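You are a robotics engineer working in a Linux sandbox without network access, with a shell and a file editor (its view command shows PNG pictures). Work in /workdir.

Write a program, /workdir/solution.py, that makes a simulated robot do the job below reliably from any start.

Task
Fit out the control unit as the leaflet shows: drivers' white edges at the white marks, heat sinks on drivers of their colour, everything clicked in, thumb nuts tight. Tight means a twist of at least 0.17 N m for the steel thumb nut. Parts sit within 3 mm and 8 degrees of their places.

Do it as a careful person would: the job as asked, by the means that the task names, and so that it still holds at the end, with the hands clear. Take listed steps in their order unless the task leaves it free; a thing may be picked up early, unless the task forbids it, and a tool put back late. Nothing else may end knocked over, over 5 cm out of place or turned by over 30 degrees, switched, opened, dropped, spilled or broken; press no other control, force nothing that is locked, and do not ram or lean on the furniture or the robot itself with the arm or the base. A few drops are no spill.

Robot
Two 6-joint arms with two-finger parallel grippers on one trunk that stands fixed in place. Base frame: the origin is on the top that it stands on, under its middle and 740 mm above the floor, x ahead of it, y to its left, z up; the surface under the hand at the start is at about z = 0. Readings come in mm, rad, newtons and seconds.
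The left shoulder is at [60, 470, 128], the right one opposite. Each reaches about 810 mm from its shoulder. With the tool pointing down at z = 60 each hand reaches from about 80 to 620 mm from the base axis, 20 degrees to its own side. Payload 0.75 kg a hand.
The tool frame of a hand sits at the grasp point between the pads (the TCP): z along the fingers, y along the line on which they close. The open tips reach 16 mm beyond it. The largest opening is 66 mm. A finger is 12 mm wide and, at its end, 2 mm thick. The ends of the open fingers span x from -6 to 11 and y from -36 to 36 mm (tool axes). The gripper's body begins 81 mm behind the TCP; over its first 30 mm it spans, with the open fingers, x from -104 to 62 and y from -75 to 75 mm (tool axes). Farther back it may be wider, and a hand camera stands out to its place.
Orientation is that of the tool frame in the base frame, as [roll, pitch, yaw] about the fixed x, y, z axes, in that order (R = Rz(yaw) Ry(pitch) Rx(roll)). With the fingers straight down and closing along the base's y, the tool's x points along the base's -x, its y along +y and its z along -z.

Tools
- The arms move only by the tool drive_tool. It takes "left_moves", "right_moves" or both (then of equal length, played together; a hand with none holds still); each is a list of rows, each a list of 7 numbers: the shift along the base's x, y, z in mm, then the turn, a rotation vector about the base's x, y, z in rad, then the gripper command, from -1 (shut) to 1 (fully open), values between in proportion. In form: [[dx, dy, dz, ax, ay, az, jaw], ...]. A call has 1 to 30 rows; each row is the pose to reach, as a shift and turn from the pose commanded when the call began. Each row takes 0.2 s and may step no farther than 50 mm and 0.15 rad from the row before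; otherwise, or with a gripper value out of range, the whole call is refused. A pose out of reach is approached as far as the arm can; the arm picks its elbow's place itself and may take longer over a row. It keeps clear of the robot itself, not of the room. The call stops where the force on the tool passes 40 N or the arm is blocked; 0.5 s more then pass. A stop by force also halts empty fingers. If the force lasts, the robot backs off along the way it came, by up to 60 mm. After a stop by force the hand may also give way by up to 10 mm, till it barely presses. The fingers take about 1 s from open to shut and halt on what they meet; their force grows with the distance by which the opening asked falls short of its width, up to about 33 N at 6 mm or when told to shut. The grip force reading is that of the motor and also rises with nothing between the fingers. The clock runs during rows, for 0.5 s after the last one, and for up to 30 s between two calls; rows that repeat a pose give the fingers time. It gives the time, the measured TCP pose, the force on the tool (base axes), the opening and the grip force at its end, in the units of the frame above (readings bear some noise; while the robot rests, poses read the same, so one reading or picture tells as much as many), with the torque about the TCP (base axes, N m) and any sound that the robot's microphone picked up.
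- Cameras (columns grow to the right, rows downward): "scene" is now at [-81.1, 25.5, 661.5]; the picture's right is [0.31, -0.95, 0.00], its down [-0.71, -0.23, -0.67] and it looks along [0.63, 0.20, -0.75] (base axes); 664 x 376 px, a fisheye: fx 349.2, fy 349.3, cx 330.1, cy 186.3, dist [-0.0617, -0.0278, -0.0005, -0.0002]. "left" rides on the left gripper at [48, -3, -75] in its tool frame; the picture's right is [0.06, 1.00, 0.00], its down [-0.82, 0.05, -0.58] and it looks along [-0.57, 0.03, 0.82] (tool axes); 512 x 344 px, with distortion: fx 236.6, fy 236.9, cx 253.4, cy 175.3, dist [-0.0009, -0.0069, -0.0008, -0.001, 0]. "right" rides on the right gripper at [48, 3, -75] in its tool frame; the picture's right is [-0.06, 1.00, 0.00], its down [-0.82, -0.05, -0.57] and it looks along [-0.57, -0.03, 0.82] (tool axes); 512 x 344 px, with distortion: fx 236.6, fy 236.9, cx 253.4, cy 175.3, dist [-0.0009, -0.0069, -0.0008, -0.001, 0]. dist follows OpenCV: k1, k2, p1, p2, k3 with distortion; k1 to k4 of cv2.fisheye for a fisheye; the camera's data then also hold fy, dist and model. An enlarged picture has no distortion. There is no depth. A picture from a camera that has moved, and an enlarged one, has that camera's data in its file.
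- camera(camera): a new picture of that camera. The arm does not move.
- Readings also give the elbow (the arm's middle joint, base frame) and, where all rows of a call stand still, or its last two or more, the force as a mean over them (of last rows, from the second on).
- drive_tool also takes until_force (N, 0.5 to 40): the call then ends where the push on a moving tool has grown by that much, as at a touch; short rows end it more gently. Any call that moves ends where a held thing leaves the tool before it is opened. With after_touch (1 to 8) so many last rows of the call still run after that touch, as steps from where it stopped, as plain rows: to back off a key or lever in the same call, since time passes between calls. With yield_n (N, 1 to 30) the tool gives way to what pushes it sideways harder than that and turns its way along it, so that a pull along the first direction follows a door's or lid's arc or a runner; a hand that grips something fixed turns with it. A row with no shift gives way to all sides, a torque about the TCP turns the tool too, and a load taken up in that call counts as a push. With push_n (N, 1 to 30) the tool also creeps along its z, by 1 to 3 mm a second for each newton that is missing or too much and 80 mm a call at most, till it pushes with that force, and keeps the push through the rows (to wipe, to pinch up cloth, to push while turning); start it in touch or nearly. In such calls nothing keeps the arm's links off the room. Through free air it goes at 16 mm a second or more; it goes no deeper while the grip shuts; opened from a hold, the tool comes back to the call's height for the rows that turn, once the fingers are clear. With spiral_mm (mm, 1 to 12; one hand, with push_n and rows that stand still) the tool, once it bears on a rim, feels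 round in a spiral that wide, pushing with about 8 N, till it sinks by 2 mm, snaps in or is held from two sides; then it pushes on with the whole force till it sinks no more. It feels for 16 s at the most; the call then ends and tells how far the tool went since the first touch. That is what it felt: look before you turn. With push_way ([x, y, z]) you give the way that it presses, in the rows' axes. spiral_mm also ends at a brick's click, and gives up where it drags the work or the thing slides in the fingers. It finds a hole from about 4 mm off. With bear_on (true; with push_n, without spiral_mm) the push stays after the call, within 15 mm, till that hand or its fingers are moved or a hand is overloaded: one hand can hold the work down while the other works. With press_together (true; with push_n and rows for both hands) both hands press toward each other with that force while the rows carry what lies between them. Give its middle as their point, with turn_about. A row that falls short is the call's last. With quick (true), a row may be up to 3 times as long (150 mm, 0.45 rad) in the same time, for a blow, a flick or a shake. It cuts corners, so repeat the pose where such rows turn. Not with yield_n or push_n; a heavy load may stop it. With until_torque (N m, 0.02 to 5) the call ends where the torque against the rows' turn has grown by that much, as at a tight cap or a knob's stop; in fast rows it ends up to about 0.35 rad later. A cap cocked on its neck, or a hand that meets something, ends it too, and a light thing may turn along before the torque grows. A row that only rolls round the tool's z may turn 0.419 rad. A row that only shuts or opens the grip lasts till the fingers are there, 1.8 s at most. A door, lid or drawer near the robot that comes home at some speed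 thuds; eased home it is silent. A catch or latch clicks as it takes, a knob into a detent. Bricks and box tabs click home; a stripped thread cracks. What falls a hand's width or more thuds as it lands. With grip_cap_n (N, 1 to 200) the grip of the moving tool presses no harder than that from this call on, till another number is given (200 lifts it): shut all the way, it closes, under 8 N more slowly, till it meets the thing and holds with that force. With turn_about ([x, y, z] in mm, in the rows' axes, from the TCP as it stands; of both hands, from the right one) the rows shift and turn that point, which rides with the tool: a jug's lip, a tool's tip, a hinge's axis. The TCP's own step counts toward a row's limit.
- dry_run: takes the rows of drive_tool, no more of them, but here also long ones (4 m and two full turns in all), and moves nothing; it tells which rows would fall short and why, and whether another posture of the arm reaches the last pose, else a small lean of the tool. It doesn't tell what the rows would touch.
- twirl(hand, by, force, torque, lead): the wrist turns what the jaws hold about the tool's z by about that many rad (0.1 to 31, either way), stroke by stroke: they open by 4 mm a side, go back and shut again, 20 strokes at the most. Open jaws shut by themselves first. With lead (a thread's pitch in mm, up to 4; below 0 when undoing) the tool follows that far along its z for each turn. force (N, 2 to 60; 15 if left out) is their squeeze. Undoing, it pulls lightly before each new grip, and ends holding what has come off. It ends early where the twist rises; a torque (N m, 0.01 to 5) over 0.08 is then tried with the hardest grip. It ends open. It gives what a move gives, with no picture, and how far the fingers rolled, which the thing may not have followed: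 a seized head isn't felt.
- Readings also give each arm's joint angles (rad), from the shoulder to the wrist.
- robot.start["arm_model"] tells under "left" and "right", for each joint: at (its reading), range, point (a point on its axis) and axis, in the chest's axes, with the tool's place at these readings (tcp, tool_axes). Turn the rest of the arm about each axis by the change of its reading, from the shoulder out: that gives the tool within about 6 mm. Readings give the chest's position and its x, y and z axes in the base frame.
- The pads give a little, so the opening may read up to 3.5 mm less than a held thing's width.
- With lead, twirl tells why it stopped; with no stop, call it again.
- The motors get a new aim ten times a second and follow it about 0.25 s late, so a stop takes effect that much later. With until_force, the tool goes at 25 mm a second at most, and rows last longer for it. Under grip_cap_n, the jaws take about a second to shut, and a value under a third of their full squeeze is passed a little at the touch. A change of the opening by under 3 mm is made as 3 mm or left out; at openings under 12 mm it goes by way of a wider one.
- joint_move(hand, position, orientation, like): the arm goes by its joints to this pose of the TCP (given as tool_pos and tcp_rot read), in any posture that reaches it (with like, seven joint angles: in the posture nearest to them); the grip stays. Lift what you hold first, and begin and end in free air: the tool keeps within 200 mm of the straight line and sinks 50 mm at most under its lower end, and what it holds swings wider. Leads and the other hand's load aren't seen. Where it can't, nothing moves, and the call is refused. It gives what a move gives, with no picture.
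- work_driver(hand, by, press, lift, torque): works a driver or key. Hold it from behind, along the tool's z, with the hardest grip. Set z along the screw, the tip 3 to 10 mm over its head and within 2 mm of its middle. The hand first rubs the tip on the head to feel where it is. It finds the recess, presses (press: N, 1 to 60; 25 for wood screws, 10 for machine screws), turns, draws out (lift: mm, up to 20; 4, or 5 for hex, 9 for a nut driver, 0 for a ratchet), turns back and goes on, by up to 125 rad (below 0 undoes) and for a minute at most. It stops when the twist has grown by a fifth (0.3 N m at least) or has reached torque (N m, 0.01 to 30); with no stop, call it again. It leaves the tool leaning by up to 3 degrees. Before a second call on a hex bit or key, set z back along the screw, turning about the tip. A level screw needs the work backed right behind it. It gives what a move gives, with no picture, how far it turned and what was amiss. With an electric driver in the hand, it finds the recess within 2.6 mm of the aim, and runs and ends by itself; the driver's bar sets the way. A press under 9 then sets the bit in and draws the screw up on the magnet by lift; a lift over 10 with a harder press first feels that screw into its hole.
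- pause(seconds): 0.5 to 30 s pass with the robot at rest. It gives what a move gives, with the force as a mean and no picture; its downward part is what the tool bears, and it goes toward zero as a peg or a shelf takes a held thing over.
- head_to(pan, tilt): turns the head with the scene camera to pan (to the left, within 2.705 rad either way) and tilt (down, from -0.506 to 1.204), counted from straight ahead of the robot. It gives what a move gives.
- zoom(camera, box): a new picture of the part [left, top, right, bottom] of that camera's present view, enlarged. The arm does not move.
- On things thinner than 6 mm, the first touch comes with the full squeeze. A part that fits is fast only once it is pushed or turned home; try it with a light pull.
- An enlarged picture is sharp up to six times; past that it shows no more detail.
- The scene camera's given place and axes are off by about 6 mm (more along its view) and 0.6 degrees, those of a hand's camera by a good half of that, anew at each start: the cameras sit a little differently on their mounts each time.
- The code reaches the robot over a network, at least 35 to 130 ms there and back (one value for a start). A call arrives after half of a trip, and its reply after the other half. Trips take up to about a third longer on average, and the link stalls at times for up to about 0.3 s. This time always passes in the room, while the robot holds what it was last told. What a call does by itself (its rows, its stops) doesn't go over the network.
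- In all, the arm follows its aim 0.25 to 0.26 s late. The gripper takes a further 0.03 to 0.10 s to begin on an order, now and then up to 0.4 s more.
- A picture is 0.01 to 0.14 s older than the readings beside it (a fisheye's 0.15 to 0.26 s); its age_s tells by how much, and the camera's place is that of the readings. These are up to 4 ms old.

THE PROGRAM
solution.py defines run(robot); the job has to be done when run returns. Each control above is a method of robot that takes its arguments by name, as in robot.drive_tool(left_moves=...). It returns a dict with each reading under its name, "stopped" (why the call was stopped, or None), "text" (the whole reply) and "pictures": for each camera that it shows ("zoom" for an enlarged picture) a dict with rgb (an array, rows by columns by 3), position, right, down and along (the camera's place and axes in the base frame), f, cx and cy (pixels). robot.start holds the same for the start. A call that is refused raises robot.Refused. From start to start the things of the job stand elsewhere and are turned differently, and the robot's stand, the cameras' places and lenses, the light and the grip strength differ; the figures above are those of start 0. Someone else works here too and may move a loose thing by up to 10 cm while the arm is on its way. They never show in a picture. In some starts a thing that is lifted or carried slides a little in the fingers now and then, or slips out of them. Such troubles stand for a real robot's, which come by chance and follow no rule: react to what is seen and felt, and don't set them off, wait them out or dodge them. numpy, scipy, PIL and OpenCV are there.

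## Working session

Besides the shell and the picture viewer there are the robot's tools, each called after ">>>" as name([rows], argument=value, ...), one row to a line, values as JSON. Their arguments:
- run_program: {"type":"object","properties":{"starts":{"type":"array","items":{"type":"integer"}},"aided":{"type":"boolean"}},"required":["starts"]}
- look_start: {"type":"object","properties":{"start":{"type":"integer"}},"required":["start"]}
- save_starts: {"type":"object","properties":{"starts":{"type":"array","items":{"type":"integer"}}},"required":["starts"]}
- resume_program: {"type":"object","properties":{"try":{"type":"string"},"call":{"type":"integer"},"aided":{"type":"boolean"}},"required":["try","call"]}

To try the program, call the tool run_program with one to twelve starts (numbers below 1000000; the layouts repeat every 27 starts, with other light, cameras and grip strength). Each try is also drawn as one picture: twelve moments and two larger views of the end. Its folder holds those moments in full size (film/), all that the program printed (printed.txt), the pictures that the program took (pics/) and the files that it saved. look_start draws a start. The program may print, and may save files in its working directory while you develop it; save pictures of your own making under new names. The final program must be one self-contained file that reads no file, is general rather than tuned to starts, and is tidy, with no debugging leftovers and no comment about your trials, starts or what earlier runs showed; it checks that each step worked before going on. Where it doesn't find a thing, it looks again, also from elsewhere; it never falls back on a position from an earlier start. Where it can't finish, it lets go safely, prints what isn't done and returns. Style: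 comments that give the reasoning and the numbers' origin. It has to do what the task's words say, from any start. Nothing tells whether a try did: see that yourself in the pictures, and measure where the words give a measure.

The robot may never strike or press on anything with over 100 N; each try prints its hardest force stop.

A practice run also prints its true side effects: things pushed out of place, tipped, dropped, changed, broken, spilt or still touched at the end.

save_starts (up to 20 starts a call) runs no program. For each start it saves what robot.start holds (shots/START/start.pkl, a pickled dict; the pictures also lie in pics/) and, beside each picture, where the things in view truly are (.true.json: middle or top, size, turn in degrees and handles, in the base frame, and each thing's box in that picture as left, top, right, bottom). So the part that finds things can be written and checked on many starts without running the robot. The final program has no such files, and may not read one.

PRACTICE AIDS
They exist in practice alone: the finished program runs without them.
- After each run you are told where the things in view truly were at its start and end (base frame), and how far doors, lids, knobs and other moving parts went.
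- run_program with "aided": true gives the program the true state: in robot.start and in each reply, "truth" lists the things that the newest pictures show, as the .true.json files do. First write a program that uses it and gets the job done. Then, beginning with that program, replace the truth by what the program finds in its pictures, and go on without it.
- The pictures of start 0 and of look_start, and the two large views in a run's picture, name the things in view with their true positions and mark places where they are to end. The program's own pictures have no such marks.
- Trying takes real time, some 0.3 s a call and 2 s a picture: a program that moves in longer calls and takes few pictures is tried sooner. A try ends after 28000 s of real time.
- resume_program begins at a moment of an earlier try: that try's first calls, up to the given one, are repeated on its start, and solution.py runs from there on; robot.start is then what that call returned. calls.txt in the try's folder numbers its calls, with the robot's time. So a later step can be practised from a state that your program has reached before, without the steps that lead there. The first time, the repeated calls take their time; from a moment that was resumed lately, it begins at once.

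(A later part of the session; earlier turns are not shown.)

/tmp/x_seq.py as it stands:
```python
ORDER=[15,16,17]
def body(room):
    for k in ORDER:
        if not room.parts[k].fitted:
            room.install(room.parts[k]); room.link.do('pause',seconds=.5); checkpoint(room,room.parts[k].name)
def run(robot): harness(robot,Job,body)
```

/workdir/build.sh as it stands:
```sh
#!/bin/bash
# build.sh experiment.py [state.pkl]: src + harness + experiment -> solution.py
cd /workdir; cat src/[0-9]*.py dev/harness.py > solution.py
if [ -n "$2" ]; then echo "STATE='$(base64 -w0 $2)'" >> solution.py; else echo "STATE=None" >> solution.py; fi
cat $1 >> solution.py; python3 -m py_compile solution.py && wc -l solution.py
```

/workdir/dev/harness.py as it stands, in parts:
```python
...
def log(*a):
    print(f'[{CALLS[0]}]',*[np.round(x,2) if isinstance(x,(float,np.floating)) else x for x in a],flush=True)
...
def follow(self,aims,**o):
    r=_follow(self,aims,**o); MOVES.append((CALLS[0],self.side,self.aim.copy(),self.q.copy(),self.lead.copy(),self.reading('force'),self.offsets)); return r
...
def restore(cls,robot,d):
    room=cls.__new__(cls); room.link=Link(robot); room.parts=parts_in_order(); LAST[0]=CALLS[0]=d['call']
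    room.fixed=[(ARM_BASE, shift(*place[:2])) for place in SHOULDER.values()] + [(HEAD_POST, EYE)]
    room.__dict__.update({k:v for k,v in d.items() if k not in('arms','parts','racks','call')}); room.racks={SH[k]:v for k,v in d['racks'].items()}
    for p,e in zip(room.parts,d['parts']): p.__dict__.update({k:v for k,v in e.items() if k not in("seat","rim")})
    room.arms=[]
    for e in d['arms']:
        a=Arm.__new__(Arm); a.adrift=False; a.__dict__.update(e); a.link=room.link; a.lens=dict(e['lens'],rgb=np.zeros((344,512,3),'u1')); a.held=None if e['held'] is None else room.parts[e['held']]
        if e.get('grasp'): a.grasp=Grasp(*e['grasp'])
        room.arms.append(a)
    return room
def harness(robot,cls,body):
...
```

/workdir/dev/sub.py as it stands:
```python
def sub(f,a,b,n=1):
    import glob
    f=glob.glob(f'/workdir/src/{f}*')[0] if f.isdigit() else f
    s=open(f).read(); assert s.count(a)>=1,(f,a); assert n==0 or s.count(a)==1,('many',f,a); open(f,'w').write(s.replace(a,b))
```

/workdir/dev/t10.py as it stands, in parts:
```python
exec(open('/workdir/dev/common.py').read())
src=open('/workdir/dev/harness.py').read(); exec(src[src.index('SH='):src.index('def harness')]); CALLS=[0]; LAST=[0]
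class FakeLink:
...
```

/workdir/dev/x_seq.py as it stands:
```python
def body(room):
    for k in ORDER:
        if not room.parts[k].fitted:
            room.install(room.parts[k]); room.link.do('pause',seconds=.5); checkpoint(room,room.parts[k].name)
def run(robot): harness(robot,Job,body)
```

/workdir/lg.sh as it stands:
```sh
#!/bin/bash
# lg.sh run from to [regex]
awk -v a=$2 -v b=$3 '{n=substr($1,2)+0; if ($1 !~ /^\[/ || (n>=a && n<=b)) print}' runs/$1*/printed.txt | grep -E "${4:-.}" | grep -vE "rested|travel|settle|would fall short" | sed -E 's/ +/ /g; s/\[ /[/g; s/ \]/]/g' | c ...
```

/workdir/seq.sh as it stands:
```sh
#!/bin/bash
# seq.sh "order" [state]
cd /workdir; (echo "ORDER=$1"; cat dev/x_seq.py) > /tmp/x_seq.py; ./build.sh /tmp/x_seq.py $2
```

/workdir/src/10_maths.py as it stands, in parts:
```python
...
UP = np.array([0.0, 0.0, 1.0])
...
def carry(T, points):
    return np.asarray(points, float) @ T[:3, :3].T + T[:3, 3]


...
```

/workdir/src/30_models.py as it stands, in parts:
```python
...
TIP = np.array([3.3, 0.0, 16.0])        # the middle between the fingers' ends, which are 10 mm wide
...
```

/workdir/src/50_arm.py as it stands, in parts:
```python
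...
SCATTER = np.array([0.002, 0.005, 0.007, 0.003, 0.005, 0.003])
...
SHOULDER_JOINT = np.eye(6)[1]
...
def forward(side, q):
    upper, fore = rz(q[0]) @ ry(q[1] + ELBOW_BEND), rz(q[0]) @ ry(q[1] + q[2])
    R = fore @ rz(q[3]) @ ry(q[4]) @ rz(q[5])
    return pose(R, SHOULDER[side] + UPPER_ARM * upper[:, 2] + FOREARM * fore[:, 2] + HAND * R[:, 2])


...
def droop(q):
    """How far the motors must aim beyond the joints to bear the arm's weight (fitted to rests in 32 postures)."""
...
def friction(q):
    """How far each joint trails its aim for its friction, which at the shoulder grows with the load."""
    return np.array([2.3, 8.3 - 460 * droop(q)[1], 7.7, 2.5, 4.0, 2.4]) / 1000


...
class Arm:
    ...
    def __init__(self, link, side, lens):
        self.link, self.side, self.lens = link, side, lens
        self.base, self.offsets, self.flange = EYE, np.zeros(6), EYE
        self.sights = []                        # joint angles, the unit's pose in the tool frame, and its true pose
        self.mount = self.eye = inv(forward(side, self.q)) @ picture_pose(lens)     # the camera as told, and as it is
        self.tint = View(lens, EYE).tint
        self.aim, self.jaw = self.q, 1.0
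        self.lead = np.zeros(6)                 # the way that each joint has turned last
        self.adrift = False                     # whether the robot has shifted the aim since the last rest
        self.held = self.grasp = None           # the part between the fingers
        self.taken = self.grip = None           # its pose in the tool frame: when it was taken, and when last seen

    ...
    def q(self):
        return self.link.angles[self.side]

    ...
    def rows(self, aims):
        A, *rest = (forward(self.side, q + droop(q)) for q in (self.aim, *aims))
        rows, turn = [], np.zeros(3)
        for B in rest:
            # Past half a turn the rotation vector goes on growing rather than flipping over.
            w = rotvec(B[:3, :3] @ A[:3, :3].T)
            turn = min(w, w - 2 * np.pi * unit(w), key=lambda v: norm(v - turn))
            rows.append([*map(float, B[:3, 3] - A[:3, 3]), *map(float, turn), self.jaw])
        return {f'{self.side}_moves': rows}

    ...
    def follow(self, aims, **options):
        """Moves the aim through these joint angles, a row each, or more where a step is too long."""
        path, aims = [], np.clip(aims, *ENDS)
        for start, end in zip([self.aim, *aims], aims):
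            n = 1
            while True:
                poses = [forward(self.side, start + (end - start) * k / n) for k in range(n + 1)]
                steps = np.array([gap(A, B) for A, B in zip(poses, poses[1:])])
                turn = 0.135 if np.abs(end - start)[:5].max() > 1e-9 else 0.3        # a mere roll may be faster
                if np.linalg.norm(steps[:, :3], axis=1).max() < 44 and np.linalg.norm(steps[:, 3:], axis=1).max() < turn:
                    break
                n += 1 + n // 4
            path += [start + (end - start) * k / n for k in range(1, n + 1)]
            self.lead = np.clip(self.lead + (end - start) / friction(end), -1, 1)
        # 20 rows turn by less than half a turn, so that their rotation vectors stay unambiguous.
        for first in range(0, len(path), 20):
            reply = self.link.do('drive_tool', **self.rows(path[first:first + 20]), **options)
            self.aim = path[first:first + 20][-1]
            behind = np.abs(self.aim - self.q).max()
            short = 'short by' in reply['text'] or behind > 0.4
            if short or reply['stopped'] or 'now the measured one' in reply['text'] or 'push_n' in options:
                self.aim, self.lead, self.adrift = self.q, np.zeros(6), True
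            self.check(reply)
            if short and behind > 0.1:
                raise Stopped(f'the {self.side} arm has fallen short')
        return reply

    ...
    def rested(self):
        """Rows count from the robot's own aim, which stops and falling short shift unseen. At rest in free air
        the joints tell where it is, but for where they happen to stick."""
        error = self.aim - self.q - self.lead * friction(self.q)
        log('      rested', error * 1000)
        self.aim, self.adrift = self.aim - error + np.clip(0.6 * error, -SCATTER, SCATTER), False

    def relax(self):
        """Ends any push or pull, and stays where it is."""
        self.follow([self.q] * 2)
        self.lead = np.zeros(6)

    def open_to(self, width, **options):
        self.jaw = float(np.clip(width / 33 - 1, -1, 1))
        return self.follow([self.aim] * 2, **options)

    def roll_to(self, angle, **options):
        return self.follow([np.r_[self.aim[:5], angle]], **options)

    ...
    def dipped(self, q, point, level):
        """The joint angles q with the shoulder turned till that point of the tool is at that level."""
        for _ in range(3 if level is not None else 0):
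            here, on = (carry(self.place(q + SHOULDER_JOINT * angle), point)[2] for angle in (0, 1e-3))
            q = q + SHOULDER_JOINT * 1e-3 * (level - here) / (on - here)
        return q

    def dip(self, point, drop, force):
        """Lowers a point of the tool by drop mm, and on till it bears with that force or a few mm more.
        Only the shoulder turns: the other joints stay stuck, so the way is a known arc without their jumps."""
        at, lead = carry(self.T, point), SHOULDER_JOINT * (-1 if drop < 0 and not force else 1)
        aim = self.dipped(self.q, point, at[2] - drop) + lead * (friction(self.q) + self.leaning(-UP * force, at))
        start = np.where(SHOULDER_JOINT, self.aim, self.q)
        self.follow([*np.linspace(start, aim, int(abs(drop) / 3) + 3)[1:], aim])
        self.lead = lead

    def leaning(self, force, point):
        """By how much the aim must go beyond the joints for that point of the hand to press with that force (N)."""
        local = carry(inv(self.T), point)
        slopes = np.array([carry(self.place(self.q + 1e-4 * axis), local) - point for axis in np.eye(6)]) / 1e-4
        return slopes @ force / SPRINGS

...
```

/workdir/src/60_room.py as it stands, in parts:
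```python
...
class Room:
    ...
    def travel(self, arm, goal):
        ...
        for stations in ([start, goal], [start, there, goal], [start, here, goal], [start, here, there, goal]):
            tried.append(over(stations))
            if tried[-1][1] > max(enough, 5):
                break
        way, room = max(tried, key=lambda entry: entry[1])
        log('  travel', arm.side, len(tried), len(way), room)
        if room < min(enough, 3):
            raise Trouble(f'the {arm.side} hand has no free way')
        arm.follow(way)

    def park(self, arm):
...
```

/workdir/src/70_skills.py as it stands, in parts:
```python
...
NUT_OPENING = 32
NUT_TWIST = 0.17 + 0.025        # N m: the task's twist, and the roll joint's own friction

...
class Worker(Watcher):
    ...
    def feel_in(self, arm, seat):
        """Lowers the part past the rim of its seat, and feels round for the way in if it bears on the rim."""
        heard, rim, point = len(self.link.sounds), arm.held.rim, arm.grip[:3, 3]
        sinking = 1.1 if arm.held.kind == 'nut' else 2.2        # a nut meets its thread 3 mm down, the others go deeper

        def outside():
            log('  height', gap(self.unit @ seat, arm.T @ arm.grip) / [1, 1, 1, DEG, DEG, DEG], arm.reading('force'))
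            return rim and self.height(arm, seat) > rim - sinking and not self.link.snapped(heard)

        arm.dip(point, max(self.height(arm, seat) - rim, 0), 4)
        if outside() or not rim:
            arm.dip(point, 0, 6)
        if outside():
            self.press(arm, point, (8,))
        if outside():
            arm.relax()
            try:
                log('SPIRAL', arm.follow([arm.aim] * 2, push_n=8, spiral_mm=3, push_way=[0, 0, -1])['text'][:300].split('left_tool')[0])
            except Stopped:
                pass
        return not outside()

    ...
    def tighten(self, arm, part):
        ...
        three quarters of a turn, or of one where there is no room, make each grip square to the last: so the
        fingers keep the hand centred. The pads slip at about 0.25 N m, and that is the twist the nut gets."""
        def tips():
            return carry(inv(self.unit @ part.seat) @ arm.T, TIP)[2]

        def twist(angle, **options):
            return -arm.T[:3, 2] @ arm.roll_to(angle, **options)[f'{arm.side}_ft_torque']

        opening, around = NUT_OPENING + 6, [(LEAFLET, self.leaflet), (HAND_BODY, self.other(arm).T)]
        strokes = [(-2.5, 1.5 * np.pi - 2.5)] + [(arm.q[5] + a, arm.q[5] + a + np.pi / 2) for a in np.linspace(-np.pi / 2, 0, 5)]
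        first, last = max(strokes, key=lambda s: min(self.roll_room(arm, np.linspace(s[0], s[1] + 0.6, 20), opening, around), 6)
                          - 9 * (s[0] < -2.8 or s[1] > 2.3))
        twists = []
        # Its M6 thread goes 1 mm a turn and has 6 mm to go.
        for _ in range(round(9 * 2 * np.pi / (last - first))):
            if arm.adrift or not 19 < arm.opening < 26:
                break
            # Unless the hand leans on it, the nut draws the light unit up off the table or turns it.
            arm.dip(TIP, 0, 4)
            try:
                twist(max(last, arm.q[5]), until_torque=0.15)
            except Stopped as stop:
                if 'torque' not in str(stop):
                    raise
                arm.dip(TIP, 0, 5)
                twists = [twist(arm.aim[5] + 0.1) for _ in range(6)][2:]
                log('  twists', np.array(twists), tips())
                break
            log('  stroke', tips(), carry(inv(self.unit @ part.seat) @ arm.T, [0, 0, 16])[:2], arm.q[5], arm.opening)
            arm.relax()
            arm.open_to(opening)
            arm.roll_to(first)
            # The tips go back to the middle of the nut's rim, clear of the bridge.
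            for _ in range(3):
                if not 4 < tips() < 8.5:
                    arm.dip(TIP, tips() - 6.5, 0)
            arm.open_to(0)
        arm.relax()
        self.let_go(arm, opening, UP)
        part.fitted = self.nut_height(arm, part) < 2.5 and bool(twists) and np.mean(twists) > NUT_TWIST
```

>>> resume_program(try="033_start1", call=114, aided=true)

```text
start 1: the program ran to its end; ended at 934 s after 427 calls; force stops 1, the hardest at 40 N; side effects: none; picture: runs/047_start1/film.png
truly, at the start (base frame, mm): control unit middle [314.0, 46.0, 47.0], turned -174.0 degrees; fan bridge middle [384.0, 280.0, 7.0], turned -92.0 degrees; red motor driver middle [166.0, 261.0, 7.0], turned -22.0 degrees; green motor driver middle [180.0, 460.0, 7.0], turned 167.0 degrees; blue motor driver middle [147.0, 182.0, 7.0], turned -118.0 degrees; purple motor driver middle [97.0, 348.0, 7.0], turned 133.0 degrees; red heat sink middle [297.0, 353.0, 7.0], turned 80.0 degrees; green heat sink middle [240.0, 157.0, 7.0], turned -134.0 degrees; blue heat sink middle [221.0, 452.0, 7.0], turned 165.0 degrees; purple heat sink middle [308.0, 150.0, 7.0], turned -20.0 degrees; red blade fuse middle [366.0, -286.0, 3.0], turned 149.0 degrees; blue blade fuse middle [340.0, -93.0, 3.0], turned -143.0 degrees; yellow blade fuse middle [186.0, -63.0, 3.0], turned -167.0 degrees; relay middle [217.0, -302.0, 15.0], turned -95.0 degrees; green terminal block middle [127.0, -354.0, 6.0], turned -167.0 degrees; orange terminal block middle [152.0, -196.0, 6.0], turned 56.0 degrees
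truly, at the end (base frame, mm): control unit middle [324.0, 49.0, 47.0], turned 179.0 degrees; fan bridge middle [324.0, 28.0, 82.0], turned -1.0 degrees; red motor driver middle [166.0, 261.0, 7.0], turned -22.0 degrees; green motor driver middle [180.0, 460.0, 7.0], turned 167.0 degrees; blue motor driver middle [147.0, 182.0, 7.0], turned -118.0 degrees; purple motor driver middle [97.0, 348.0, 7.0], turned 133.0 degrees; green heat sink middle [240.0, 157.0, 7.0], turned -134.0 degrees; blue heat sink middle [221.0, 452.0, 7.0], turned 165.0 degrees; purple heat sink middle [308.0, 150.0, 7.0], turned -20.0 degrees; red blade fuse middle [366.0, -286.0, 3.0], turned 149.0 degrees; blue blade fuse middle [340.0, -93.0, 3.0], turned -143.0 degrees; yellow blade fuse middle [186.0, -63.0, 3.0], turned -167.0 degrees; relay middle [217.0, -302.0, 15.0], turned -95.0 degrees; green terminal block middle [127.0, -354.0, 6.0], turned -167.0 degrees; orange terminal block middle [152.0, -196.0, 6.0], turned 56.0 degrees; steel thumb nut middle [419.0, 25.0, 91.0], turned 94.0 degrees
 38.8 32.6 [-0.55  0.51  0.23  0.24 -0.28 -0.21]
[516]   held black fan 0.86 789 [ 0.14  0.11 -0.06  0.08  0.08 -0.22] opening 38.8
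[516]    before 0.8
[516]   travel right 1 30 24.61
[518]   miss [ 2.8  -0.75  0.   -1.38 -2.84  0.01] 46.47
[519]       rested [  0.55  16.18 -26.97  -1.38  19.19  -0.83]
[519]     settle [-0.08 -0.21  1.17] [ 0.46 -0.16 -0.07]
[519]     trim [ 0.05 -1.14 -1.17]
[520]   unit 0.82 361 [-0.75 -0.26 -0.88  0.03  0.04 -0.11] z -1.11
[520]   held black fan 0.83 779 [ 0.17  0.13 -0.05  0.33 -0.08 -0.09] opening 38.8
[520]    before 0.83
[520]   miss [ 0.59 -0.77  0.    0.02  0.32  0.05] 9.04
[520]   miss [ 0.59 -0.77  0.    0.02  0.32  0.05] 9.04
[520]     trim [-1.88 -3.99  0.63]
[521]     trim [-3.72 -1.11  1.96]
[522]     trim [-0.1  -5.2   3.85]
[523]     trim [-3.8  -1.19  3.61]
[524]     trim [-4.43 -2.87  3.59]
[526]   unit 0.82 348 [-0.09 -0.02 -0.04 -0.    0.    0.09] z -1.15
[526]   held black fan 0.85 781 [ 0.18  0.12 -0.07  0.18 -0.02 -0.17] opening 38.8
[526]    before 0.85
[526]   miss [-0.82  0.73 -0.    0.78  0.55  0.12] 13.27
[526]   miss [-0.82  0.73 -0.    0.78  0.55  0.12] 13.27
[526]     trim [1.27 4.86 2.21]
[527]     trim [2.6  2.04 2.3 ]
[528]     trim [ 2.28 -3.49  1.68]
[529]     trim [ 1.43 -1.87  2.26]
[530]     trim [0.14 0.45 2.22]
[531]   unit 0.82 356 [ 0.19  0.1   0.12  0.01 -0.04 -0.01] z -1.03
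[531]   held black fan 0.82 782 [ 0.18  0.12 -0.06  0.26  0.01 -0.09] opening 38.8
[531]    before 0.82
[531]   miss [-0.16  0.21 -0.    0.67  0.3   0.14] 15.63
[532]   height [-0.71  0.84  2.05  0.78  0.26  0.13] [1.0, 1.9, 6.8]
[533]   height [-0.94  1.02  2.02  0.7   0.1   0.12] [-6.9, -16.3, 3.1]
[534]     press 8 [-6.1, -10.9, 8.1] [320.6   25.91  91.1 ]
[534]   height [-0.87  1.13  1.83  0.73  0.16  0.05] [-6.1, -10.9, 8.1]
[534]   height [-0.87  1.13  1.83  0.73  0.16  0.05] [-6.1, -10.9, 8.1]
[535]     press 8 [-5.7, -10.5, 9.0] [320.6  25.9  91.1]
[536] HEARD snap
[536]     press 13 [-5.3, -11.0, 12.2] [320.65  25.51  90.  ]
[537]   height [-0.62  0.85  0.4   0.52  0.   -0.04] [4.0, 7.3, 0.3]
[539]       rested [ -0.8  -19.91  28.68   1.67 -11.7    2.14]
[539]   sounds ['snap']
[540]   unit 0.56 342 [-0.97 -0.34  0.65  0.01 -0.05  0.15] z -0.38
[540]    seated scores [0.78 0.79 0.34 0.76 0.79 0.78 0.57]
[540]   seated black fan 0.78 906 [-0.83  0.5   0.37  0.32 -0.63  0.14]
[541] TRUE fan bridge [-3.39 19.79 82.4 ] yaw -180 tilt 0
[541] CHECKPOINT black fan
[541] END real 651.06 cpu 50.71 sim 934.1
```

```bash
cd /workdir && W=140 ./lg.sh 047 114 515 '^\[' | grep -E "PLAN|ASIDE|TROUBLE|STOP|stroke|twists|nut height|CHECK|TRUE|SPIRAL|HEARD|TEXT|height" | head -90
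```

```text
[114] PLAN steel nut 2 right 0 0.0 0.33 right 0.0 4.3
[133] ASIDE steel nut [145. 0. 0.]
[141] PLAN steel nut 3 left 0 0.0 4.21 left 0.0 1.2
[171] height [-0.76 -1.31 6.14 0.01 0.45 0.04] [1.9, -0.9, 8.0]
[171] height [-0.76 -1.31 6.14 0.01 0.45 0.04] [1.9, -0.9, 8.0]
[171] height [-0.76 -1.31 6.14 0.01 0.45 0.04] [1.9, -0.9, 8.0]
[171] height [-0.76 -1.31 6.14 0.01 0.45 0.04] [1.9, -0.9, 8.0]
[173] stroke 9.33 [1.72 0.69] 2.2 22.8
[180] stroke 4.31 [-0.59 1.03] 2.2 22.8
[186] stroke 5.03 [-3.14 2.98] 2.2 22.8
[192] stroke 1.99 [-3.17 4.52] 2.2 23.0
[199] stroke 6.32 [0.36 7.77] 2.2 22.8
[205] STOPPED drive_tool stopped in row 10 (left hand): the force on the tool passed its limit at 40 N (the readings are from after the stop
[205] TROUBLE stopped in row 10 (left hand): the force on the tool passed its limit at 40 N (the readings are from after the stop); the comm
[237] stroke 3.22 [1.22 -0.21] 2.21 22.8
[244] stroke 6.58 [-1.55 -0.1] 2.2 22.8
[251] stroke 4.2 [-1.57 0.81] 2.2 22.8
[258] STOPPED drive_tool stopped in row 14 (left hand): the torque grew by the amount asked; the commanded pose is now the measured one
[265] twists [0.04 0.33 0.32 0.11] 0.84
[269] TROUBLE the unit is not where it was
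[301] STOPPED drive_tool stopped in row 4 (left hand): the torque grew by the amount asked; the commanded pose is now the measured one
[308] twists [0.23 0.11 0.12 0.14] 0.41
[312] nut height 0.43 [0.04 0.01 0.32 0. 0. 0.]
[322] STOPPED drive_tool stopped in row 2 (left hand): the torque grew by the amount asked; the commanded pose is now the measured one
[329] twists [0.21 0.24 0.31 0.32] 1.3
[333] nut height 0.51 [0.34 0.09 0.72 0. 0. 0.]
[334] TRUE steel thumb nut [-123.07 259.66 8.11] yaw 115 tilt 0
[334] CHECKPOINT steel nut
[352] PLAN steel nut 3 right 1 0.0 0.07 right 0.0 0.03
[382] height [0.41 0.26 5.31 0.04 0.18 -0.16] [-4.7, -14.9, -4.2]
[382] height [0.41 0.26 5.31 0.04 0.18 -0.16] [-4.7, -14.9, -4.2]
[382] height [0.41 0.26 5.31 0.04 0.18 -0.16] [-4.7, -14.9, -4.2]
[382] height [0.41 0.26 5.31 0.04 0.18 -0.16] [-4.7, -14.9, -4.2]
[384] stroke 6.96 [-0.9 1.36] 2.2 23.0
[391] stroke 4.22 [1.89 -3.1] 2.2 23.0
[398] stroke 5.91 [7.18 -10.31] 2.2 20.9
[399] STOPPED drive_tool stopped in row 2 (right hand): the held thing left the tool; the commanded pose is now the measured one
[399] TROUBLE stopped in row 2 (right hand): the held thing left the tool; the commanded pose is now the measured one
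[429] stroke 6.42 [0.59 -0.32] 2.2 22.8
[435] stroke 6.4 [0.5 -0.07] 2.21 22.8
[441] stroke 6.17 [0.75 -0.] 2.2 22.8
[447] stroke 6.65 [0.76 -0.05] 2.2 22.8
[453] stroke 6.52 [0.21 0.31] 2.2 22.8
[459] stroke 5.79 [0.05 0.54] 2.2 22.8
[465] STOPPED drive_tool stopped in row 3 (left hand): the torque grew by the amount asked; the commanded pose is now the measured one
[472] twists [0.24 0.12 0.11 0.17] 5.22
[476] nut height 0.45 [0.23 -0.02 0.98 -0. 0. -0.]
[486] STOPPED drive_tool stopped in row 2 (left hand): the torque grew by the amount asked; the commanded pose is now the measured one
[493] twists [0.27 0.31 0.25 0.25] 3.06
[497] nut height 0.74 [-0.03 -0.4 0.69 0. 0. 0.]
[498] TRUE steel thumb nut [89.89 20.13 91.3] yaw -3 tilt 0
[498] CHECKPOINT steel nut
[498] PLAN black fan 3 right 1 0.0 0.08 right 0.0 2.09
```

View /workdir/runs/047_start1/film.png

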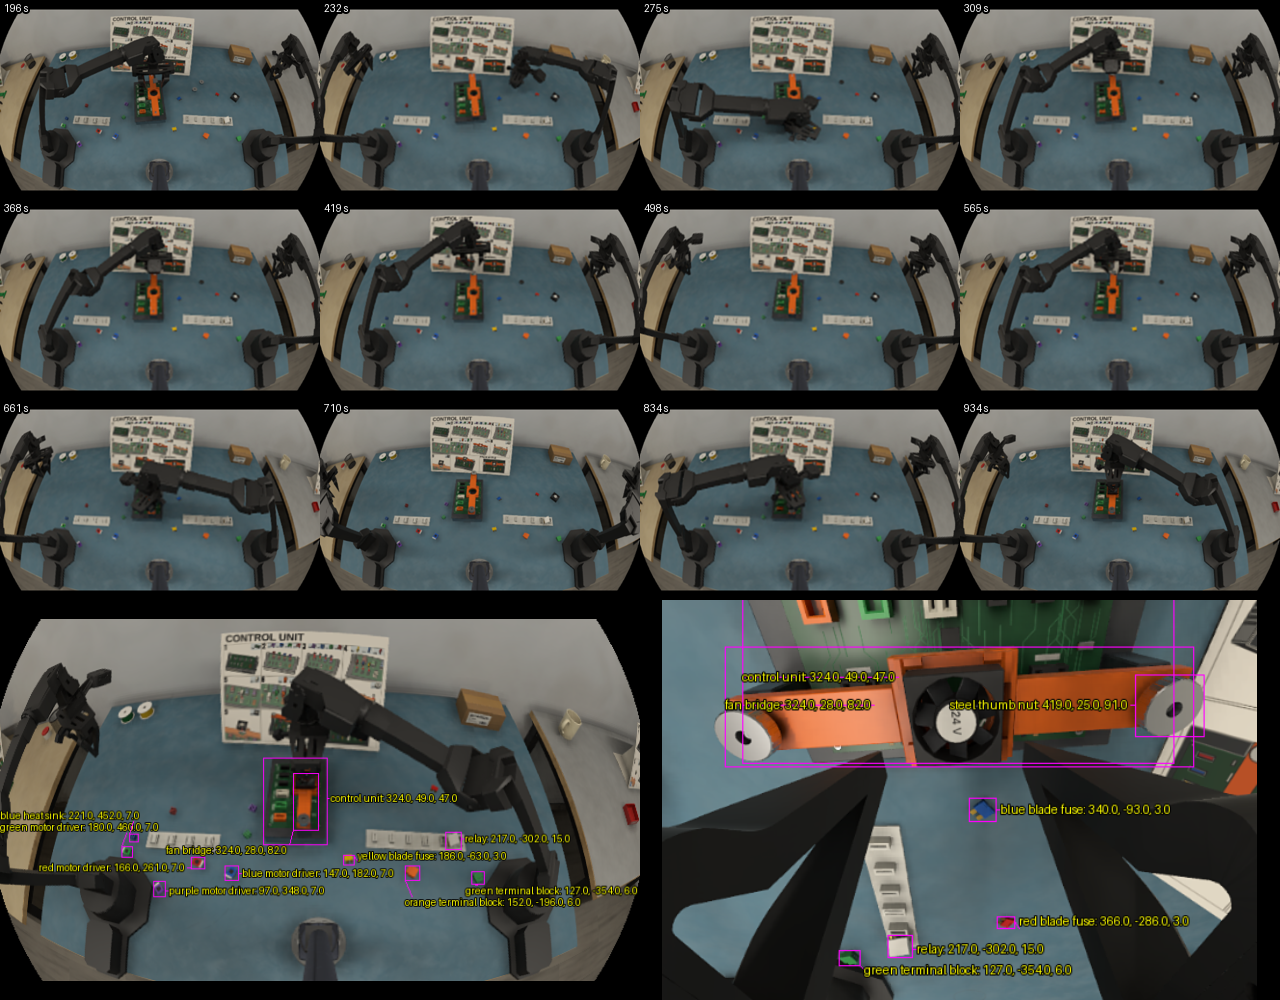

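```bash
cd /workdir && cat > dev/mv.py <<'E'
import pickle,numpy as np,sys,glob
np.set_printoptions(precision=0,suppress=True,linewidth=200)
d=pickle.load(open(glob.glob(f'/workdir/runs/{sys.argv[1]}*/dev.pkl')[0],'rb')); q0=None
for m in d['moves']:
    if int(sys.argv[2])<=m[0]<=int(sys.argv[3]):
        if q0 is None: q0=m[3].copy(); q0[5]=0; print('q0',q0*1000)
        print(m[0],m[1][0],'aim',' '.join('%4.0f'%x for x in (m[2]-q0)*1000),'| q',' '.join('%4.0f'%x for x in (m[3]-q0)*1000),'|',' '.join('%3.0f'%x for x in m[5]))
E
python3 dev/mv.py 047 376 398; python3 dev/mv.py 047 424 447
```

```text
q0 [1248.  687.  908.  -56. 1607.    0.]
376 r aim    2   15   13    0   -9  226 | q    0    0    0    0    0  223 |  -3  -9  -2
377 r aim    2   15   13    0   -7  226 | q    1    0    1    0   -3  226 |  -1  -1   1
379 r aim    2   15   13   -2   -7  226 | q    1    1    3   -2  -12  227 |   2   6   2
380 r aim    2   15   13   -4   -9  226 | q    2    2    2   -3   -8  226 |   2   6   4
382 r aim    2   42    2   -3   -8  226 | q    1   18    2   -3  -11  227 |  -5 -15  -4
383 r aim    1   49    2   -3  -11  227 | q    1   18    2   -3  -11  227 |  -4 -11   4
384 r aim    1   49    2   -3  -11 2212 | q    3   28  -14  -10   11 2203 |  -5 -16   4
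385 r aim    3   28  -14  -10   11 2203 | q    4   37  -36  -17   31 2205 |  -4 -15 -10
386 r aim    3   28  -14  -10   11 2203 | q    5   39  -45  -17   36 2206 |  -3  -9  -3
387 r aim    3   28  -14  -10   11 -2500 | q    3   38  -44   -7   35 -2492 |  -4 -10  -3
388 r aim    3   69  -44   -7   35 -2492 | q    2   67  -83   -7   65 -2495 |  -5 -15  -3
389 r aim    3   69  -44   -7   35 -2492 | q    1   68  -84   -5   66 -2495 |  -4 -14  -0
390 r aim    1   99  -84   -5   66 -2495 | q    1   90 -122   -3  100 -2497 |  -5 -17  -0
391 r aim    1   99  -84   -5   66 2212 | q    9   87 -110   -7   82 2202 |  -2  -6   0
392 r aim    9   87 -110   -7   82 2202 | q   10   94 -131  -16  103 2209 |  -5 -15 -10
393 r aim    9   87 -110   -7   82 2202 | q   11   95 -135  -14  103 2202 |  -1  -5  -2
394 r aim    9   87 -110   -7   82 -2500 | q    7   91 -143   -3  106 -2493 |  -4 -12  -3
395 r aim    7  123 -143   -3  106 -2493 | q    8  127 -191   -3  139 -2495 |  -5 -16  -3
396 r aim    7  123 -143   -3  106 -2493 | q    1  130 -197   -3  147 -2496 |  -5 -19  -0
397 r aim    1  161 -197   -3  147 -2496 | q    1  157 -246   -0  186 -2499 |  -6 -19  -1
398 r aim    1  161 -197   -3  147 2212 | q   19  155 -241    2  169 2204 |  -5  -7  -0
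q0 [-1196.   394.  1369.     7.  1363.     0.]
424 l aim    4   19   11   -1   -6 -131 | q    0    0    0    0    0 -130 |   0  -2   3
426 l aim    0   63    0    0    0 -130 | q    0   43   -1    0    3 -131 |  -1   2   2
427 l aim    0   63    0    0    0 -130 | q   -0   44   -3    2    4 -131 |  -2   5   3
428 l aim   -0   72   -3    2    4 -131 | q   -1   47   -8    2   11 -131 |  -5  10   4
429 l aim   -0   72   -3    2    4 2212 | q   -1   47   -6    2    9 2199 |  -4   6   6
430 l aim   -1   47   -6    2    9 2199 | q   -1   47   -6    2    9 2199 |   0  -2  -2
431 l aim   -1   47   -6    2    9 2199 | q    1   47   -5    0    6 2204 |   2  -6   0
432 l aim   -1   47   -6    2    9 -2500 | q    1   47   -9    2    9 -2488 |   1  -0  -1
433 l aim   -1   47   -6    2    9 -2500 | q   -0   47   -8    0   10 -2497 |  -1   1  -0
434 l aim   -0   74   -8    0   10 -2497 | q    0   47   -7    0   10 -2495 |  -0   1  10
435 l aim   -0   74   -8    0   10 2212 | q   -1   50  -11    2   14 2208 |  -6  10   4
436 l aim   -1   50  -11    2   14 2208 | q   -1   49   -9    2   11 2213 |  -3   6   0
437 l aim   -1   50  -11    2   14 2208 | q   -1   48   -8    2   12 2213 |  -1   5  -2
438 l aim   -1   50  -11    2   14 -2500 | q    1   47   -8    2   11 -2484 |   0   1  -1
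439 l aim   -1   50  -11    2   14 -2500 | q    0   48  -10    0   14 -2493 |  -1   0  -0
440 l aim    0   76  -10    0   14 -2493 | q    0   48  -10    0   14 -2492 |  -4   8   3
441 l aim    0   76  -10    0   14 2212 | q   -0   52  -14    0   17 2204 |  -4   9   4
442 l aim   -0   52  -14    0   17 2204 | q   -0   53  -14    0   17 2208 |  -2   1  -0
443 l aim   -0   52  -14    0   17 2204 | q   -1   53  -15    5   18 2208 |   1  -1  -1
444 l aim   -0   52  -14    0   17 -2500 | q    1   51  -17   -2   21 -2486 |  -3   3  -2
445 l aim   -0   52  -14    0   17 -2500 | q    1   52  -17   -2   22 -2491 |  -3   6   1
446 l aim    1   79  -17   -2   22 -2491 | q    1   51  -17   -2   22 -2491 |  -1   2   8
447 l aim    1   79  -17   -2   22 2212 | q   -0   54  -18    0   23 2199 |  -2   6   7
```

```bash
cd /workdir && python3 - <<'E'
import pickle,numpy as np,re
d=pickle.load(open('runs/047_start1/dev.pkl','rb')); M={m[0]:m for m in d['moves']}
for l in open('runs/047_start1/printed.txt'):
    if 'rested' in l:
        c=int(l[1:l.index(']')]); e=np.array(l[l.index('rested')+6:].strip().strip('[]').split(),float); m=M[c]
        print(c,m[1][0],'err',' '.join('%4.0f'%x for x in e[:5]),'| lead',' '.join('%4.1f'%x for x in m[4][:5]),'| q',' '.join('%5.2f'%x for x in m[3]))
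E
python3 dev/mv.py 047 366 376
```

```text
123 r err    2  -13    2   -2    3 | lead  1.0  1.0  1.0  1.0 -1.0 | q  0.75  0.46  1.57 -0.06  1.17  1.26
124 r err    1    0   -2   -2    5 | lead  1.0  1.0  1.0  1.0 -1.0 | q  0.75  0.44  1.58 -0.06  1.16  1.26
136 r err   -1   -8    6   -0   -8 | lead  1.0  1.0  1.0  1.0 -1.0 | q  1.39  0.58  1.41 -0.06  1.22  1.89
141 r err   -1    3   -3   -5    4 | lead  1.0 -1.0 -1.0  1.0  1.0 | q  1.39  0.53  1.37 -0.06  1.30  1.90
150 l err   -2   -1   -0    1    5 | lead  1.0  1.0  1.0  1.0 -1.0 | q -1.37  0.53  1.46  0.00  1.19 -0.88
164 l err    2    3  -11   -2    7 | lead  1.0 -1.0  1.0  1.0 -1.0 | q -0.88  0.85  0.60 -0.01  1.72 -0.99
207 l err   -2    6  -52   -0   20 | lead -0.4 -1.0  1.0 -0.0  1.0 | q -0.89  0.93  0.43  0.01  1.88 -2.50
208 r err   -1    0   -0    0    0 | lead  1.0 -0.9  0.7  0.4  1.0 | q  0.01 -0.38  1.85 -0.06  1.72  1.90
228 l err   -5  -18   37    9  -15 | lead  1.0 -1.0  1.0  1.0 -1.0 | q -0.88  0.82  0.54 -0.01  1.70 -0.90
230 l err   -1   -3    5    8   -9 | lead  1.0 -1.0  1.0  1.0 -1.0 | q -0.89  0.85  0.57 -0.01  1.70 -0.91
268 l err   -0   26  -49   -3   25 | lead -0.2 -1.0 -1.0  0.0  1.0 | q -0.88  0.91  0.41 -0.00  1.82  1.07
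271 l err    0  -34   71   -4  -33 | lead -0.2 -1.0 -0.9  0.1  1.0 | q -0.88  0.93  0.25  0.00  1.94  1.07
272 r err   -4   -0   -1    0    1 | lead  1.0 -0.1  0.5 -1.0 -1.0 | q  0.02 -0.38  1.85 -0.06  1.71  0.02
292 l err   -3   41  -74   10   52 | lead  1.0 -1.0  1.0  1.0 -1.0 | q -0.89  0.79  0.60 -0.01  1.64 -1.38
294 l err    0  -21   22    0   -9 | lead  1.0 -1.0  1.0  1.0 -1.0 | q -0.89  0.89  0.51  0.00  1.70 -1.38
311 l err   -0    6   -7   -7    4 | lead -0.2 -1.0 -0.9  0.1  1.0 | q -0.89  0.92  0.38  0.01  1.84 -0.34
315 l err   -0    1  -12    6    8 | lead  1.0 -1.0  1.0  1.0 -1.0 | q -0.88  0.80  0.59 -0.00  1.66 -0.88
317 l err   -1   -5    3    4   -1 | lead  1.0 -1.0  1.0  1.0 -1.0 | q -0.88  0.85  0.59 -0.00  1.66 -0.87
332 l err    1   -2  -21   -3    8 | lead -0.2  1.0 -1.0  0.1  1.0 | q -0.88  0.93  0.39  0.00  1.83 -0.29
358 r err   -4   -6    5    5    3 | lead  1.0  1.0  1.0  1.0 -1.0 | q  0.61  0.49  1.51 -0.06  1.19 -0.70
373 r err   -1  -18   12    3   -3 | lead  1.0  1.0  1.0  1.0 -1.0 | q  1.25  0.70  0.90 -0.06  1.60  0.23
374 r err   -2    0   12    3   -1 | lead  1.0  1.0  1.0  1.0 -1.0 | q  1.25  0.68  0.90 -0.06  1.59  0.23
375 r err    0    4    4    1    2 | lead  1.0  1.0  1.0  1.0 -1.0 | q  1.25  0.68  0.91 -0.06  1.59  0.22
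400 l err    1   -0    1   -0   -0 | lead -1.0 -0.8  0.5  0.6 -1.0 | q -0.01 -0.39  1.85 -0.00  1.69 -0.32
402 r err   -1    4   -6   -1    9 | lead  0.2  1.0 -1.0 -0.1  1.0 | q  1.27  0.93  0.36 -0.06  1.98  2.20
422 l err   -6   -0   -3   -1   13 | lead  1.0  1.0  1.0  1.0 -1.0 | q -1.19  0.34  1.38  0.00  1.35 -0.13
424 l err    2   -1    3   -3   -2 | lead  1.0  1.0  1.0  1.0 -1.0 | q -1.20  0.39  1.37  0.01  1.36 -0.13
475 l err    2    4  -15   -5    7 | lead -0.4 -1.0 -1.0  0.0  1.0 | q -1.20  0.43  1.25 -0.01  1.51 -1.62
479 l err   -2    3  -18    0   22 | lead  1.0  1.0  1.0  1.0 -1.0 | q -1.19  0.34  1.39  0.00  1.34 -0.14
481 l err    2    0    0   -3   -3 | lead  1.0  1.0  1.0  1.0 -1.0 | q -1.20  0.40  1.37  0.01  1.37 -0.15
496 l err    1    1   -6   -3    3 | lead -0.4 -1.0 -1.0 -0.1  1.0 | q -1.20  0.42  1.27  0.01  1.49  0.45
506 r err   -2   -5  -18   14   33 | lead  1.0  1.0  1.0  1.0 -1.0 | q  0.31  0.04  2.20 -0.06  0.91 -0.47
507 r err   -5   -7   -9   -1   12 | lead  1.0  1.0  1.0  1.0 -1.0 | q  0.32  0.04  2.20 -0.05  0.94 -0.47
508 r err    2   -0   -5    2    4 | lead  1.0  1.0  1.0  1.0 -1.0 | q  0.31  0.03  2.19 -0.05  0.94 -0.48
519 r err    1   16  -27   -1   19 | lead  1.0 -1.0  1.0  1.0 -1.0 | q  1.09  0.85  0.61 -0.06  1.71  2.68
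539 r err   -1  -20   29    2  -12 | lead  0.2  1.0 -1.0 -0.2  1.0 | q  1.09  0.95  0.34 -0.07  1.91  2.67
q0 [ 615.  520. 1533.  -77. 1143.    0.]
366 r aim   -4   14   13    1   -1 -699 | q    0    0    0    0    0 -697 |   2   1   3
367 r aim   -4   14   13    1   -1 -2269 | q   -0    5    3    4   -0 -2256 |  -2  -2   2
368 r aim   -4   14   13    1   -1 -2269 | q   -0    5    2    4   -0 -2266 |  -3  -4   3
369 r aim   -3  -63  -31    1   73 -2271 | q    1  -36  -30    5   65 -2267 |  -1  -0  -5
372 r aim  634  181 -740   19  568  224 | q  631  173 -756   16  574  216 |  -5 -15  -4
373 r aim  636  183 -611   22  447  227 | q  634  179 -630   16  454  228 |  -4 -14  -4
374 r aim  636  183 -611   22  447  227 | q  635  161 -630   16  451  226 |   0   0   2
375 r aim  636  183 -611   22  447  227 | q  633  157 -622   18  449  223 |   1   3   4
376 r aim  636  182 -612   21  455  226 | q  633  167 -625   21  464  223 |  -3  -9  -2
```

```bash
cd /workdir && grep -n "adrift\|droop" src/*.py && cat > /tmp/e.py <<'E'
exec(open('dev/sub.py').read())
sub('50',"""        self.adrift = False                     # whether the robot has shifted the aim since the last rest
""","""        self.rests = 0                          # how often it has rested since the robot last shifted its aim
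        self.bias = np.zeros(6)                 # what its friction has lately needed beyond the usual
""")
sub('50',"self.aim, self.lead, self.adrift = self.q, np.zeros(6), True","self.aim, self.lead, self.rests, self.bias = self.q, np.zeros(6), 0, np.zeros(6)")
sub('50',"forward(self.side, q + droop(q)) for q","forward(self.side, q + droop(q) + self.bias) for q")
sub('50','''        the joints tell where it is, but for where they happen to stick."""
        error = self.aim - self.q - self.lead * friction(self.q)
        log('      rested', error * 1000)
        self.aim, self.adrift = self.aim - error + np.clip(0.6 * error, -SCATTER, SCATTER), False
''','''        the joints tell where it is, but for where they happen to stick: so it is the mean of all the rests that
        counts, and what is left of each is put down to friction."""
        error, self.rests = self.aim - self.q - self.lead * friction(self.q), self.rests + 1
        change = error - np.clip(0.6 * error, -SCATTER, SCATTER)
        log('      rested', error * 1000, self.rests, self.bias * 1000)
        self.aim, self.bias = self.aim - change, (self.bias + change) * (1 - 1 / self.rests)
''')
sub('50','''    def dip(self, point, drop, force):
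        """Lowers a point of the tool by drop mm, and on till it bears with that force or a few mm more.
        Only the shoulder turns: the other joints stay stuck, so the way is a known arc without their jumps."""
        at, lead = carry(self.T, point), SHOULDER_JOINT * (-1 if drop < 0 and not force else 1)
        aim = self.dipped(self.q, point, at[2] - drop) + lead * (friction(self.q) + self.leaning(-UP * force, at))
        start = np.where(SHOULDER_JOINT, self.aim, self.q)
        self.follow([*np.linspace(start, aim, int(abs(drop) / 3) + 3)[1:], aim])
''','''    def dip(self, point, drop, force, others=None):
        """Lowers a point of the tool by drop mm, and on till it bears with that force or a few mm more. Only the
        shoulder turns, and the others aim where they are: they stay stuck, so the way is a known arc without their jumps."""
        at, lead = carry(self.T, point), SHOULDER_JOINT * (-1 if drop < 0 and not force else 1)
        aim = self.dipped(self.q, point, at[2] - drop) + lead * (friction(self.q) + self.leaning(-UP * force, at))
        start, aim = (np.where(SHOULDER_JOINT, shoulder, self.q if others is None else others) for shoulder in (self.aim, aim))
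        self.follow([*np.linspace(start, aim, int(abs(drop) / 3) + 3)[1:], aim])
''')
sub('70',"""            if arm.adrift or not 19 < arm.opening < 26:""","""            if not arm.rests or not 19 < arm.opening < 26:""")
sub('70',"""            arm.dip(TIP, 0, 4)
            try:
                twist(max(last, arm.q[5]), until_torque=0.15)""","""            arm.dip(TIP, 0, 4, arm.aim)
            try:
                twist(max(last, arm.aim[5]), until_torque=0.15)""")
sub('70',"""                twists = [twist(arm.aim[5] + 0.1) for _ in range(6)][2:]
""","""                while len(twists) < 3 or (len(twists) < 6 and not tight()):
                    twists.append(twist(arm.aim[5] + 0.1))
""")
sub('70',"""            arm.relax()
            arm.open_to(opening)
            arm.roll_to(first)""","""            arm.follow([np.where(SHOULDER_JOINT, arm.q, arm.aim)] * 2)
            arm.open_to(opening)
            arm.roll_to(first)""")
sub('70',"arm.dip(TIP, tips() - 6.5, 0)","arm.dip(TIP, tips() - 6.5, 0, arm.aim)")
sub('70',"""        twists = []
""","""        twists = []
        arm.relax()
""")
sub('70',"""        opening, around = NUT_OPENING + 6""","""        def tight():
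            # The nut keeps the highest twist; two readings of it guard against their noise.
            return len(twists) > 1 and np.mean(sorted(twists)[-2:]) > NUT_TWIST

        opening, around = NUT_OPENING + 6""")
sub('70',"and bool(twists) and np.mean(twists) > NUT_TWIST","and tight()")
sub('70',"NUT_TWIST = 0.17 + 0.025        # N m: the task's twist, and the roll joint's own friction","NUT_TWIST = 0.17 + 0.025 + 0.03     # N m: the task's twist, the roll joint's own friction and the reading's noise")
sub('dev/harness.py',"a.adrift=False;","a.rests=0; a.bias=np.zeros(6);")
E
python3 /tmp/e.py
```

```text
src/50_arm.py:44:def droop(q):
src/50_arm.py:55:    return np.array([2.3, 8.3 - 460 * droop(q)[1], 7.7, 2.5, 4.0, 2.4]) / 1000
src/50_arm.py:127:        self.adrift = False                     # whether the robot has shifted the aim since the last rest
src/50_arm.py:199:        A, *rest = (forward(self.side, q + droop(q)) for q in (self.aim, *aims))
src/50_arm.py:239:                self.aim, self.lead, self.adrift = self.q, np.zeros(6), True
src/50_arm.py:259:        self.aim, self.adrift = self.aim - error + np.clip(0.6 * error, -SCATTER, SCATTER), False
src/70_skills.py:476:            if arm.adrift or not 19 < arm.opening < 26:
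```

```bash
cd /workdir && cat > /tmp/e.py <<'E'
exec(open('dev/sub.py').read())
sub('60',"""        arm.follow(way)
""","""        arm.aim, arm.bias = arm.aim + arm.bias, np.zeros(6)
        arm.follow(way)
""")
E
python3 /tmp/e.py; ./seq.sh "[15,16]" runs/033_start1/state_114.pkl
```

```text
2246 solution.py
```

>>> resume_program(try="033_start1", call=114, aided=true)

```text
start 1: the program ran to its end; ended at 726 s after 283 calls; force stops 0; side effects: none; picture: runs/048_start1/film.png
truly, at the start (base frame, mm): control unit middle [314.0, 46.0, 47.0], turned -174.0 degrees; fan bridge middle [384.0, 280.0, 7.0], turned -92.0 degrees; red motor driver middle [166.0, 261.0, 7.0], turned -22.0 degrees; green motor driver middle [180.0, 460.0, 7.0], turned 167.0 degrees; blue motor driver middle [147.0, 182.0, 7.0], turned -118.0 degrees; purple motor driver middle [97.0, 348.0, 7.0], turned 133.0 degrees; red heat sink middle [297.0, 353.0, 7.0], turned 80.0 degrees; green heat sink middle [240.0, 157.0, 7.0], turned -134.0 degrees; blue heat sink middle [221.0, 452.0, 7.0], turned 165.0 degrees; purple heat sink middle [308.0, 150.0, 7.0], turned -20.0 degrees; red blade fuse middle [366.0, -286.0, 3.0], turned 149.0 degrees; blue blade fuse middle [340.0, -93.0, 3.0], turned -143.0 degrees; yellow blade fuse middle [186.0, -63.0, 3.0], turned -167.0 degrees; relay middle [217.0, -302.0, 15.0], turned -95.0 degrees; green terminal block middle [127.0, -354.0, 6.0], turned -167.0 degrees; orange terminal block middle [152.0, -196.0, 6.0], turned 56.0 degrees
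truly, at the end (base frame, mm): control unit middle [311.0, 67.0, 47.0], turned 174.0 degrees; fan bridge middle [309.0, 46.0, 82.0], turned -6.0 degrees; red motor driver middle [166.0, 261.0, 7.0], turned -22.0 degrees; green motor driver middle [180.0, 460.0, 7.0], turned 167.0 degrees; blue motor driver middle [147.0, 182.0, 7.0], turned -118.0 degrees; purple motor driver middle [97.0, 348.0, 7.0], turned 133.0 degrees; green heat sink middle [240.0, 157.0, 7.0], turned -134.0 degrees; blue heat sink middle [221.0, 452.0, 7.0], turned 165.0 degrees; purple heat sink middle [308.0, 150.0, 7.0], turned -20.0 degrees; red blade fuse middle [366.0, -286.0, 3.0], turned 149.0 degrees; blue blade fuse middle [340.0, -93.0, 3.0], turned -143.0 degrees; yellow blade fuse middle [186.0, -63.0, 3.0], turned -167.0 degrees; relay middle [217.0, -302.0, 15.0], turned -95.0 degrees; green terminal block middle [127.0, -354.0, 6.0], turned -167.0 degrees; orange terminal block middle [152.0, -196.0, 6.0], turned 56.0 degrees; steel thumb nut middle [404.0, 36.0, 91.0], turned 78.0 degrees
ut 0.69 237 [-0.02 -0.03 -1.01  0.   -0.    0.  ]
[279]   miss [ 0.82 -1.22 -0.   -0.18 -0.14  0.03] 6.27
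[279]   miss [ 0.82 -1.22 -0.   -0.18 -0.14  0.03] 6.27
[279]     trim [5.98 3.07 0.05]
[280]     trim [ 0.65 -4.37  4.04]
[281]     trim [-1.24  2.39  4.31]
[282]     trim [-2.18 -2.12  2.32]
[283]     trim [ 0.31 -3.42  4.51]
[285]   unit 0.71 693 [ 0.11  0.27 -0.2   0.06 -0.01 -0.08] z -0.92
[285]   held nut 0.72 236 [-0.02 -0.02 -1.04  0.   -0.    0.  ]
[285]   miss [ 0.58 -0.04  0.   -0.15 -0.23  0.24] 1.33
[286]   height [ 1.37  0.43  5.2  -0.15 -0.26  0.34] [-4.0, -11.6, -0.6]
[286]   height [ 1.37  0.43  5.2  -0.15 -0.26  0.34] [-4.0, -11.6, -0.6]
[286]   height [ 1.37  0.43  5.2  -0.15 -0.26  0.34] [-4.0, -11.6, -0.6]
[286]   height [ 1.37  0.43  5.2  -0.15 -0.26  0.34] [-4.0, -11.6, -0.6]
[289]   stroke 8.23 [-0.73  1.37] 2.2 22.8
[295]   stroke 4.82 [ 1.   -2.65] 2.2 22.4
[303]   stroke 3.2 [ 1.25 -3.48] 2.2 22.8
[310]   stroke 6.28 [ 2.69 -6.08] 2.2 22.8
[318]   stroke 2.71 [ 1.39 -3.11] 2.2 22.8
[328]       rested [  4.59 -12.86  19.43  -4.01  -9.65   5.99] 8 [-0.59 -2.21  2.07  3.67 -0.41 -1.34]
[329]   unit 0.07 325 [ 0.13 -0.43 -0.1  -0.02  0.01 -0.02] z -0.0
[329] TROUBLE the unit is not where it was
[330]       rested [-0.01  0.53 -2.72  0.    5.19 -0.02] 2 [0. 0. 0. 0. 0. 0.]
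[332]       rested [-0.29  1.38 -4.07 -5.14  2.6   1.94] 9 [ 1.74 -8.81 12.68  1.81 -4.43  1.44]
[333]   travel right 1 24 30
[350]   travel left 1 21 30
[353]       rested [-1.99 -0.45 -4.69 -4.58  4.67  0.81] 3 [0. 0. 0. 0. 0. 0.]
[354]   unit 0.62 727 [ 0.85  0.46 -0.06 -0.17  0.04  0.06] z -0.06
[355]       rested [ 0.55 -6.49 -3.96 -0.38  6.93  4.77] 4 [-0.53 -0.12 -1.25 -1.22  1.25  0.22]
[356]   unit 0.63 723 [ 0.19  0.15 -0.15  0.05 -0.04 -0.02] z -0.21
[356]     trim [-0.04  3.29  4.62]
[361]   stroke 5.28 [ 0.53 -0.3 ] 2.2 22.4
[367]   stroke 4.88 [-0.84  0.06] 2.2 22.8
[373]   stroke 3.87 [ 0.22 -0.12] 2.2 22.8
[379]   stroke 3.66 [0.32 0.06] 2.2 22.8
[388] STOPPED drive_tool stopped in row 7 (left hand): the torque grew by the amount asked; the commanded pose is now the measured one
[392]   twists [0.3  0.34 0.26] 5.4
[395]       rested [-0.99 -5.02 -1.75 -6.09  4.79 21.43] 1 [0. 0. 0. 0. 0. 0.]
[396]   unit 0.55 833 [ 0.    0.01  0.01  0.01  0.   -0.01] z -0.49
[396]   nut height 0.44 [ 0.11 -0.09  0.89 -0.    0.    0.  ]
[397] TRUE steel thumb nut [91.35 19.97 91.53] yaw 1 tilt 0
[397] CHECKPOINT steel nut
[397] END real 435.55 cpu 23.53 sim 725.8
```

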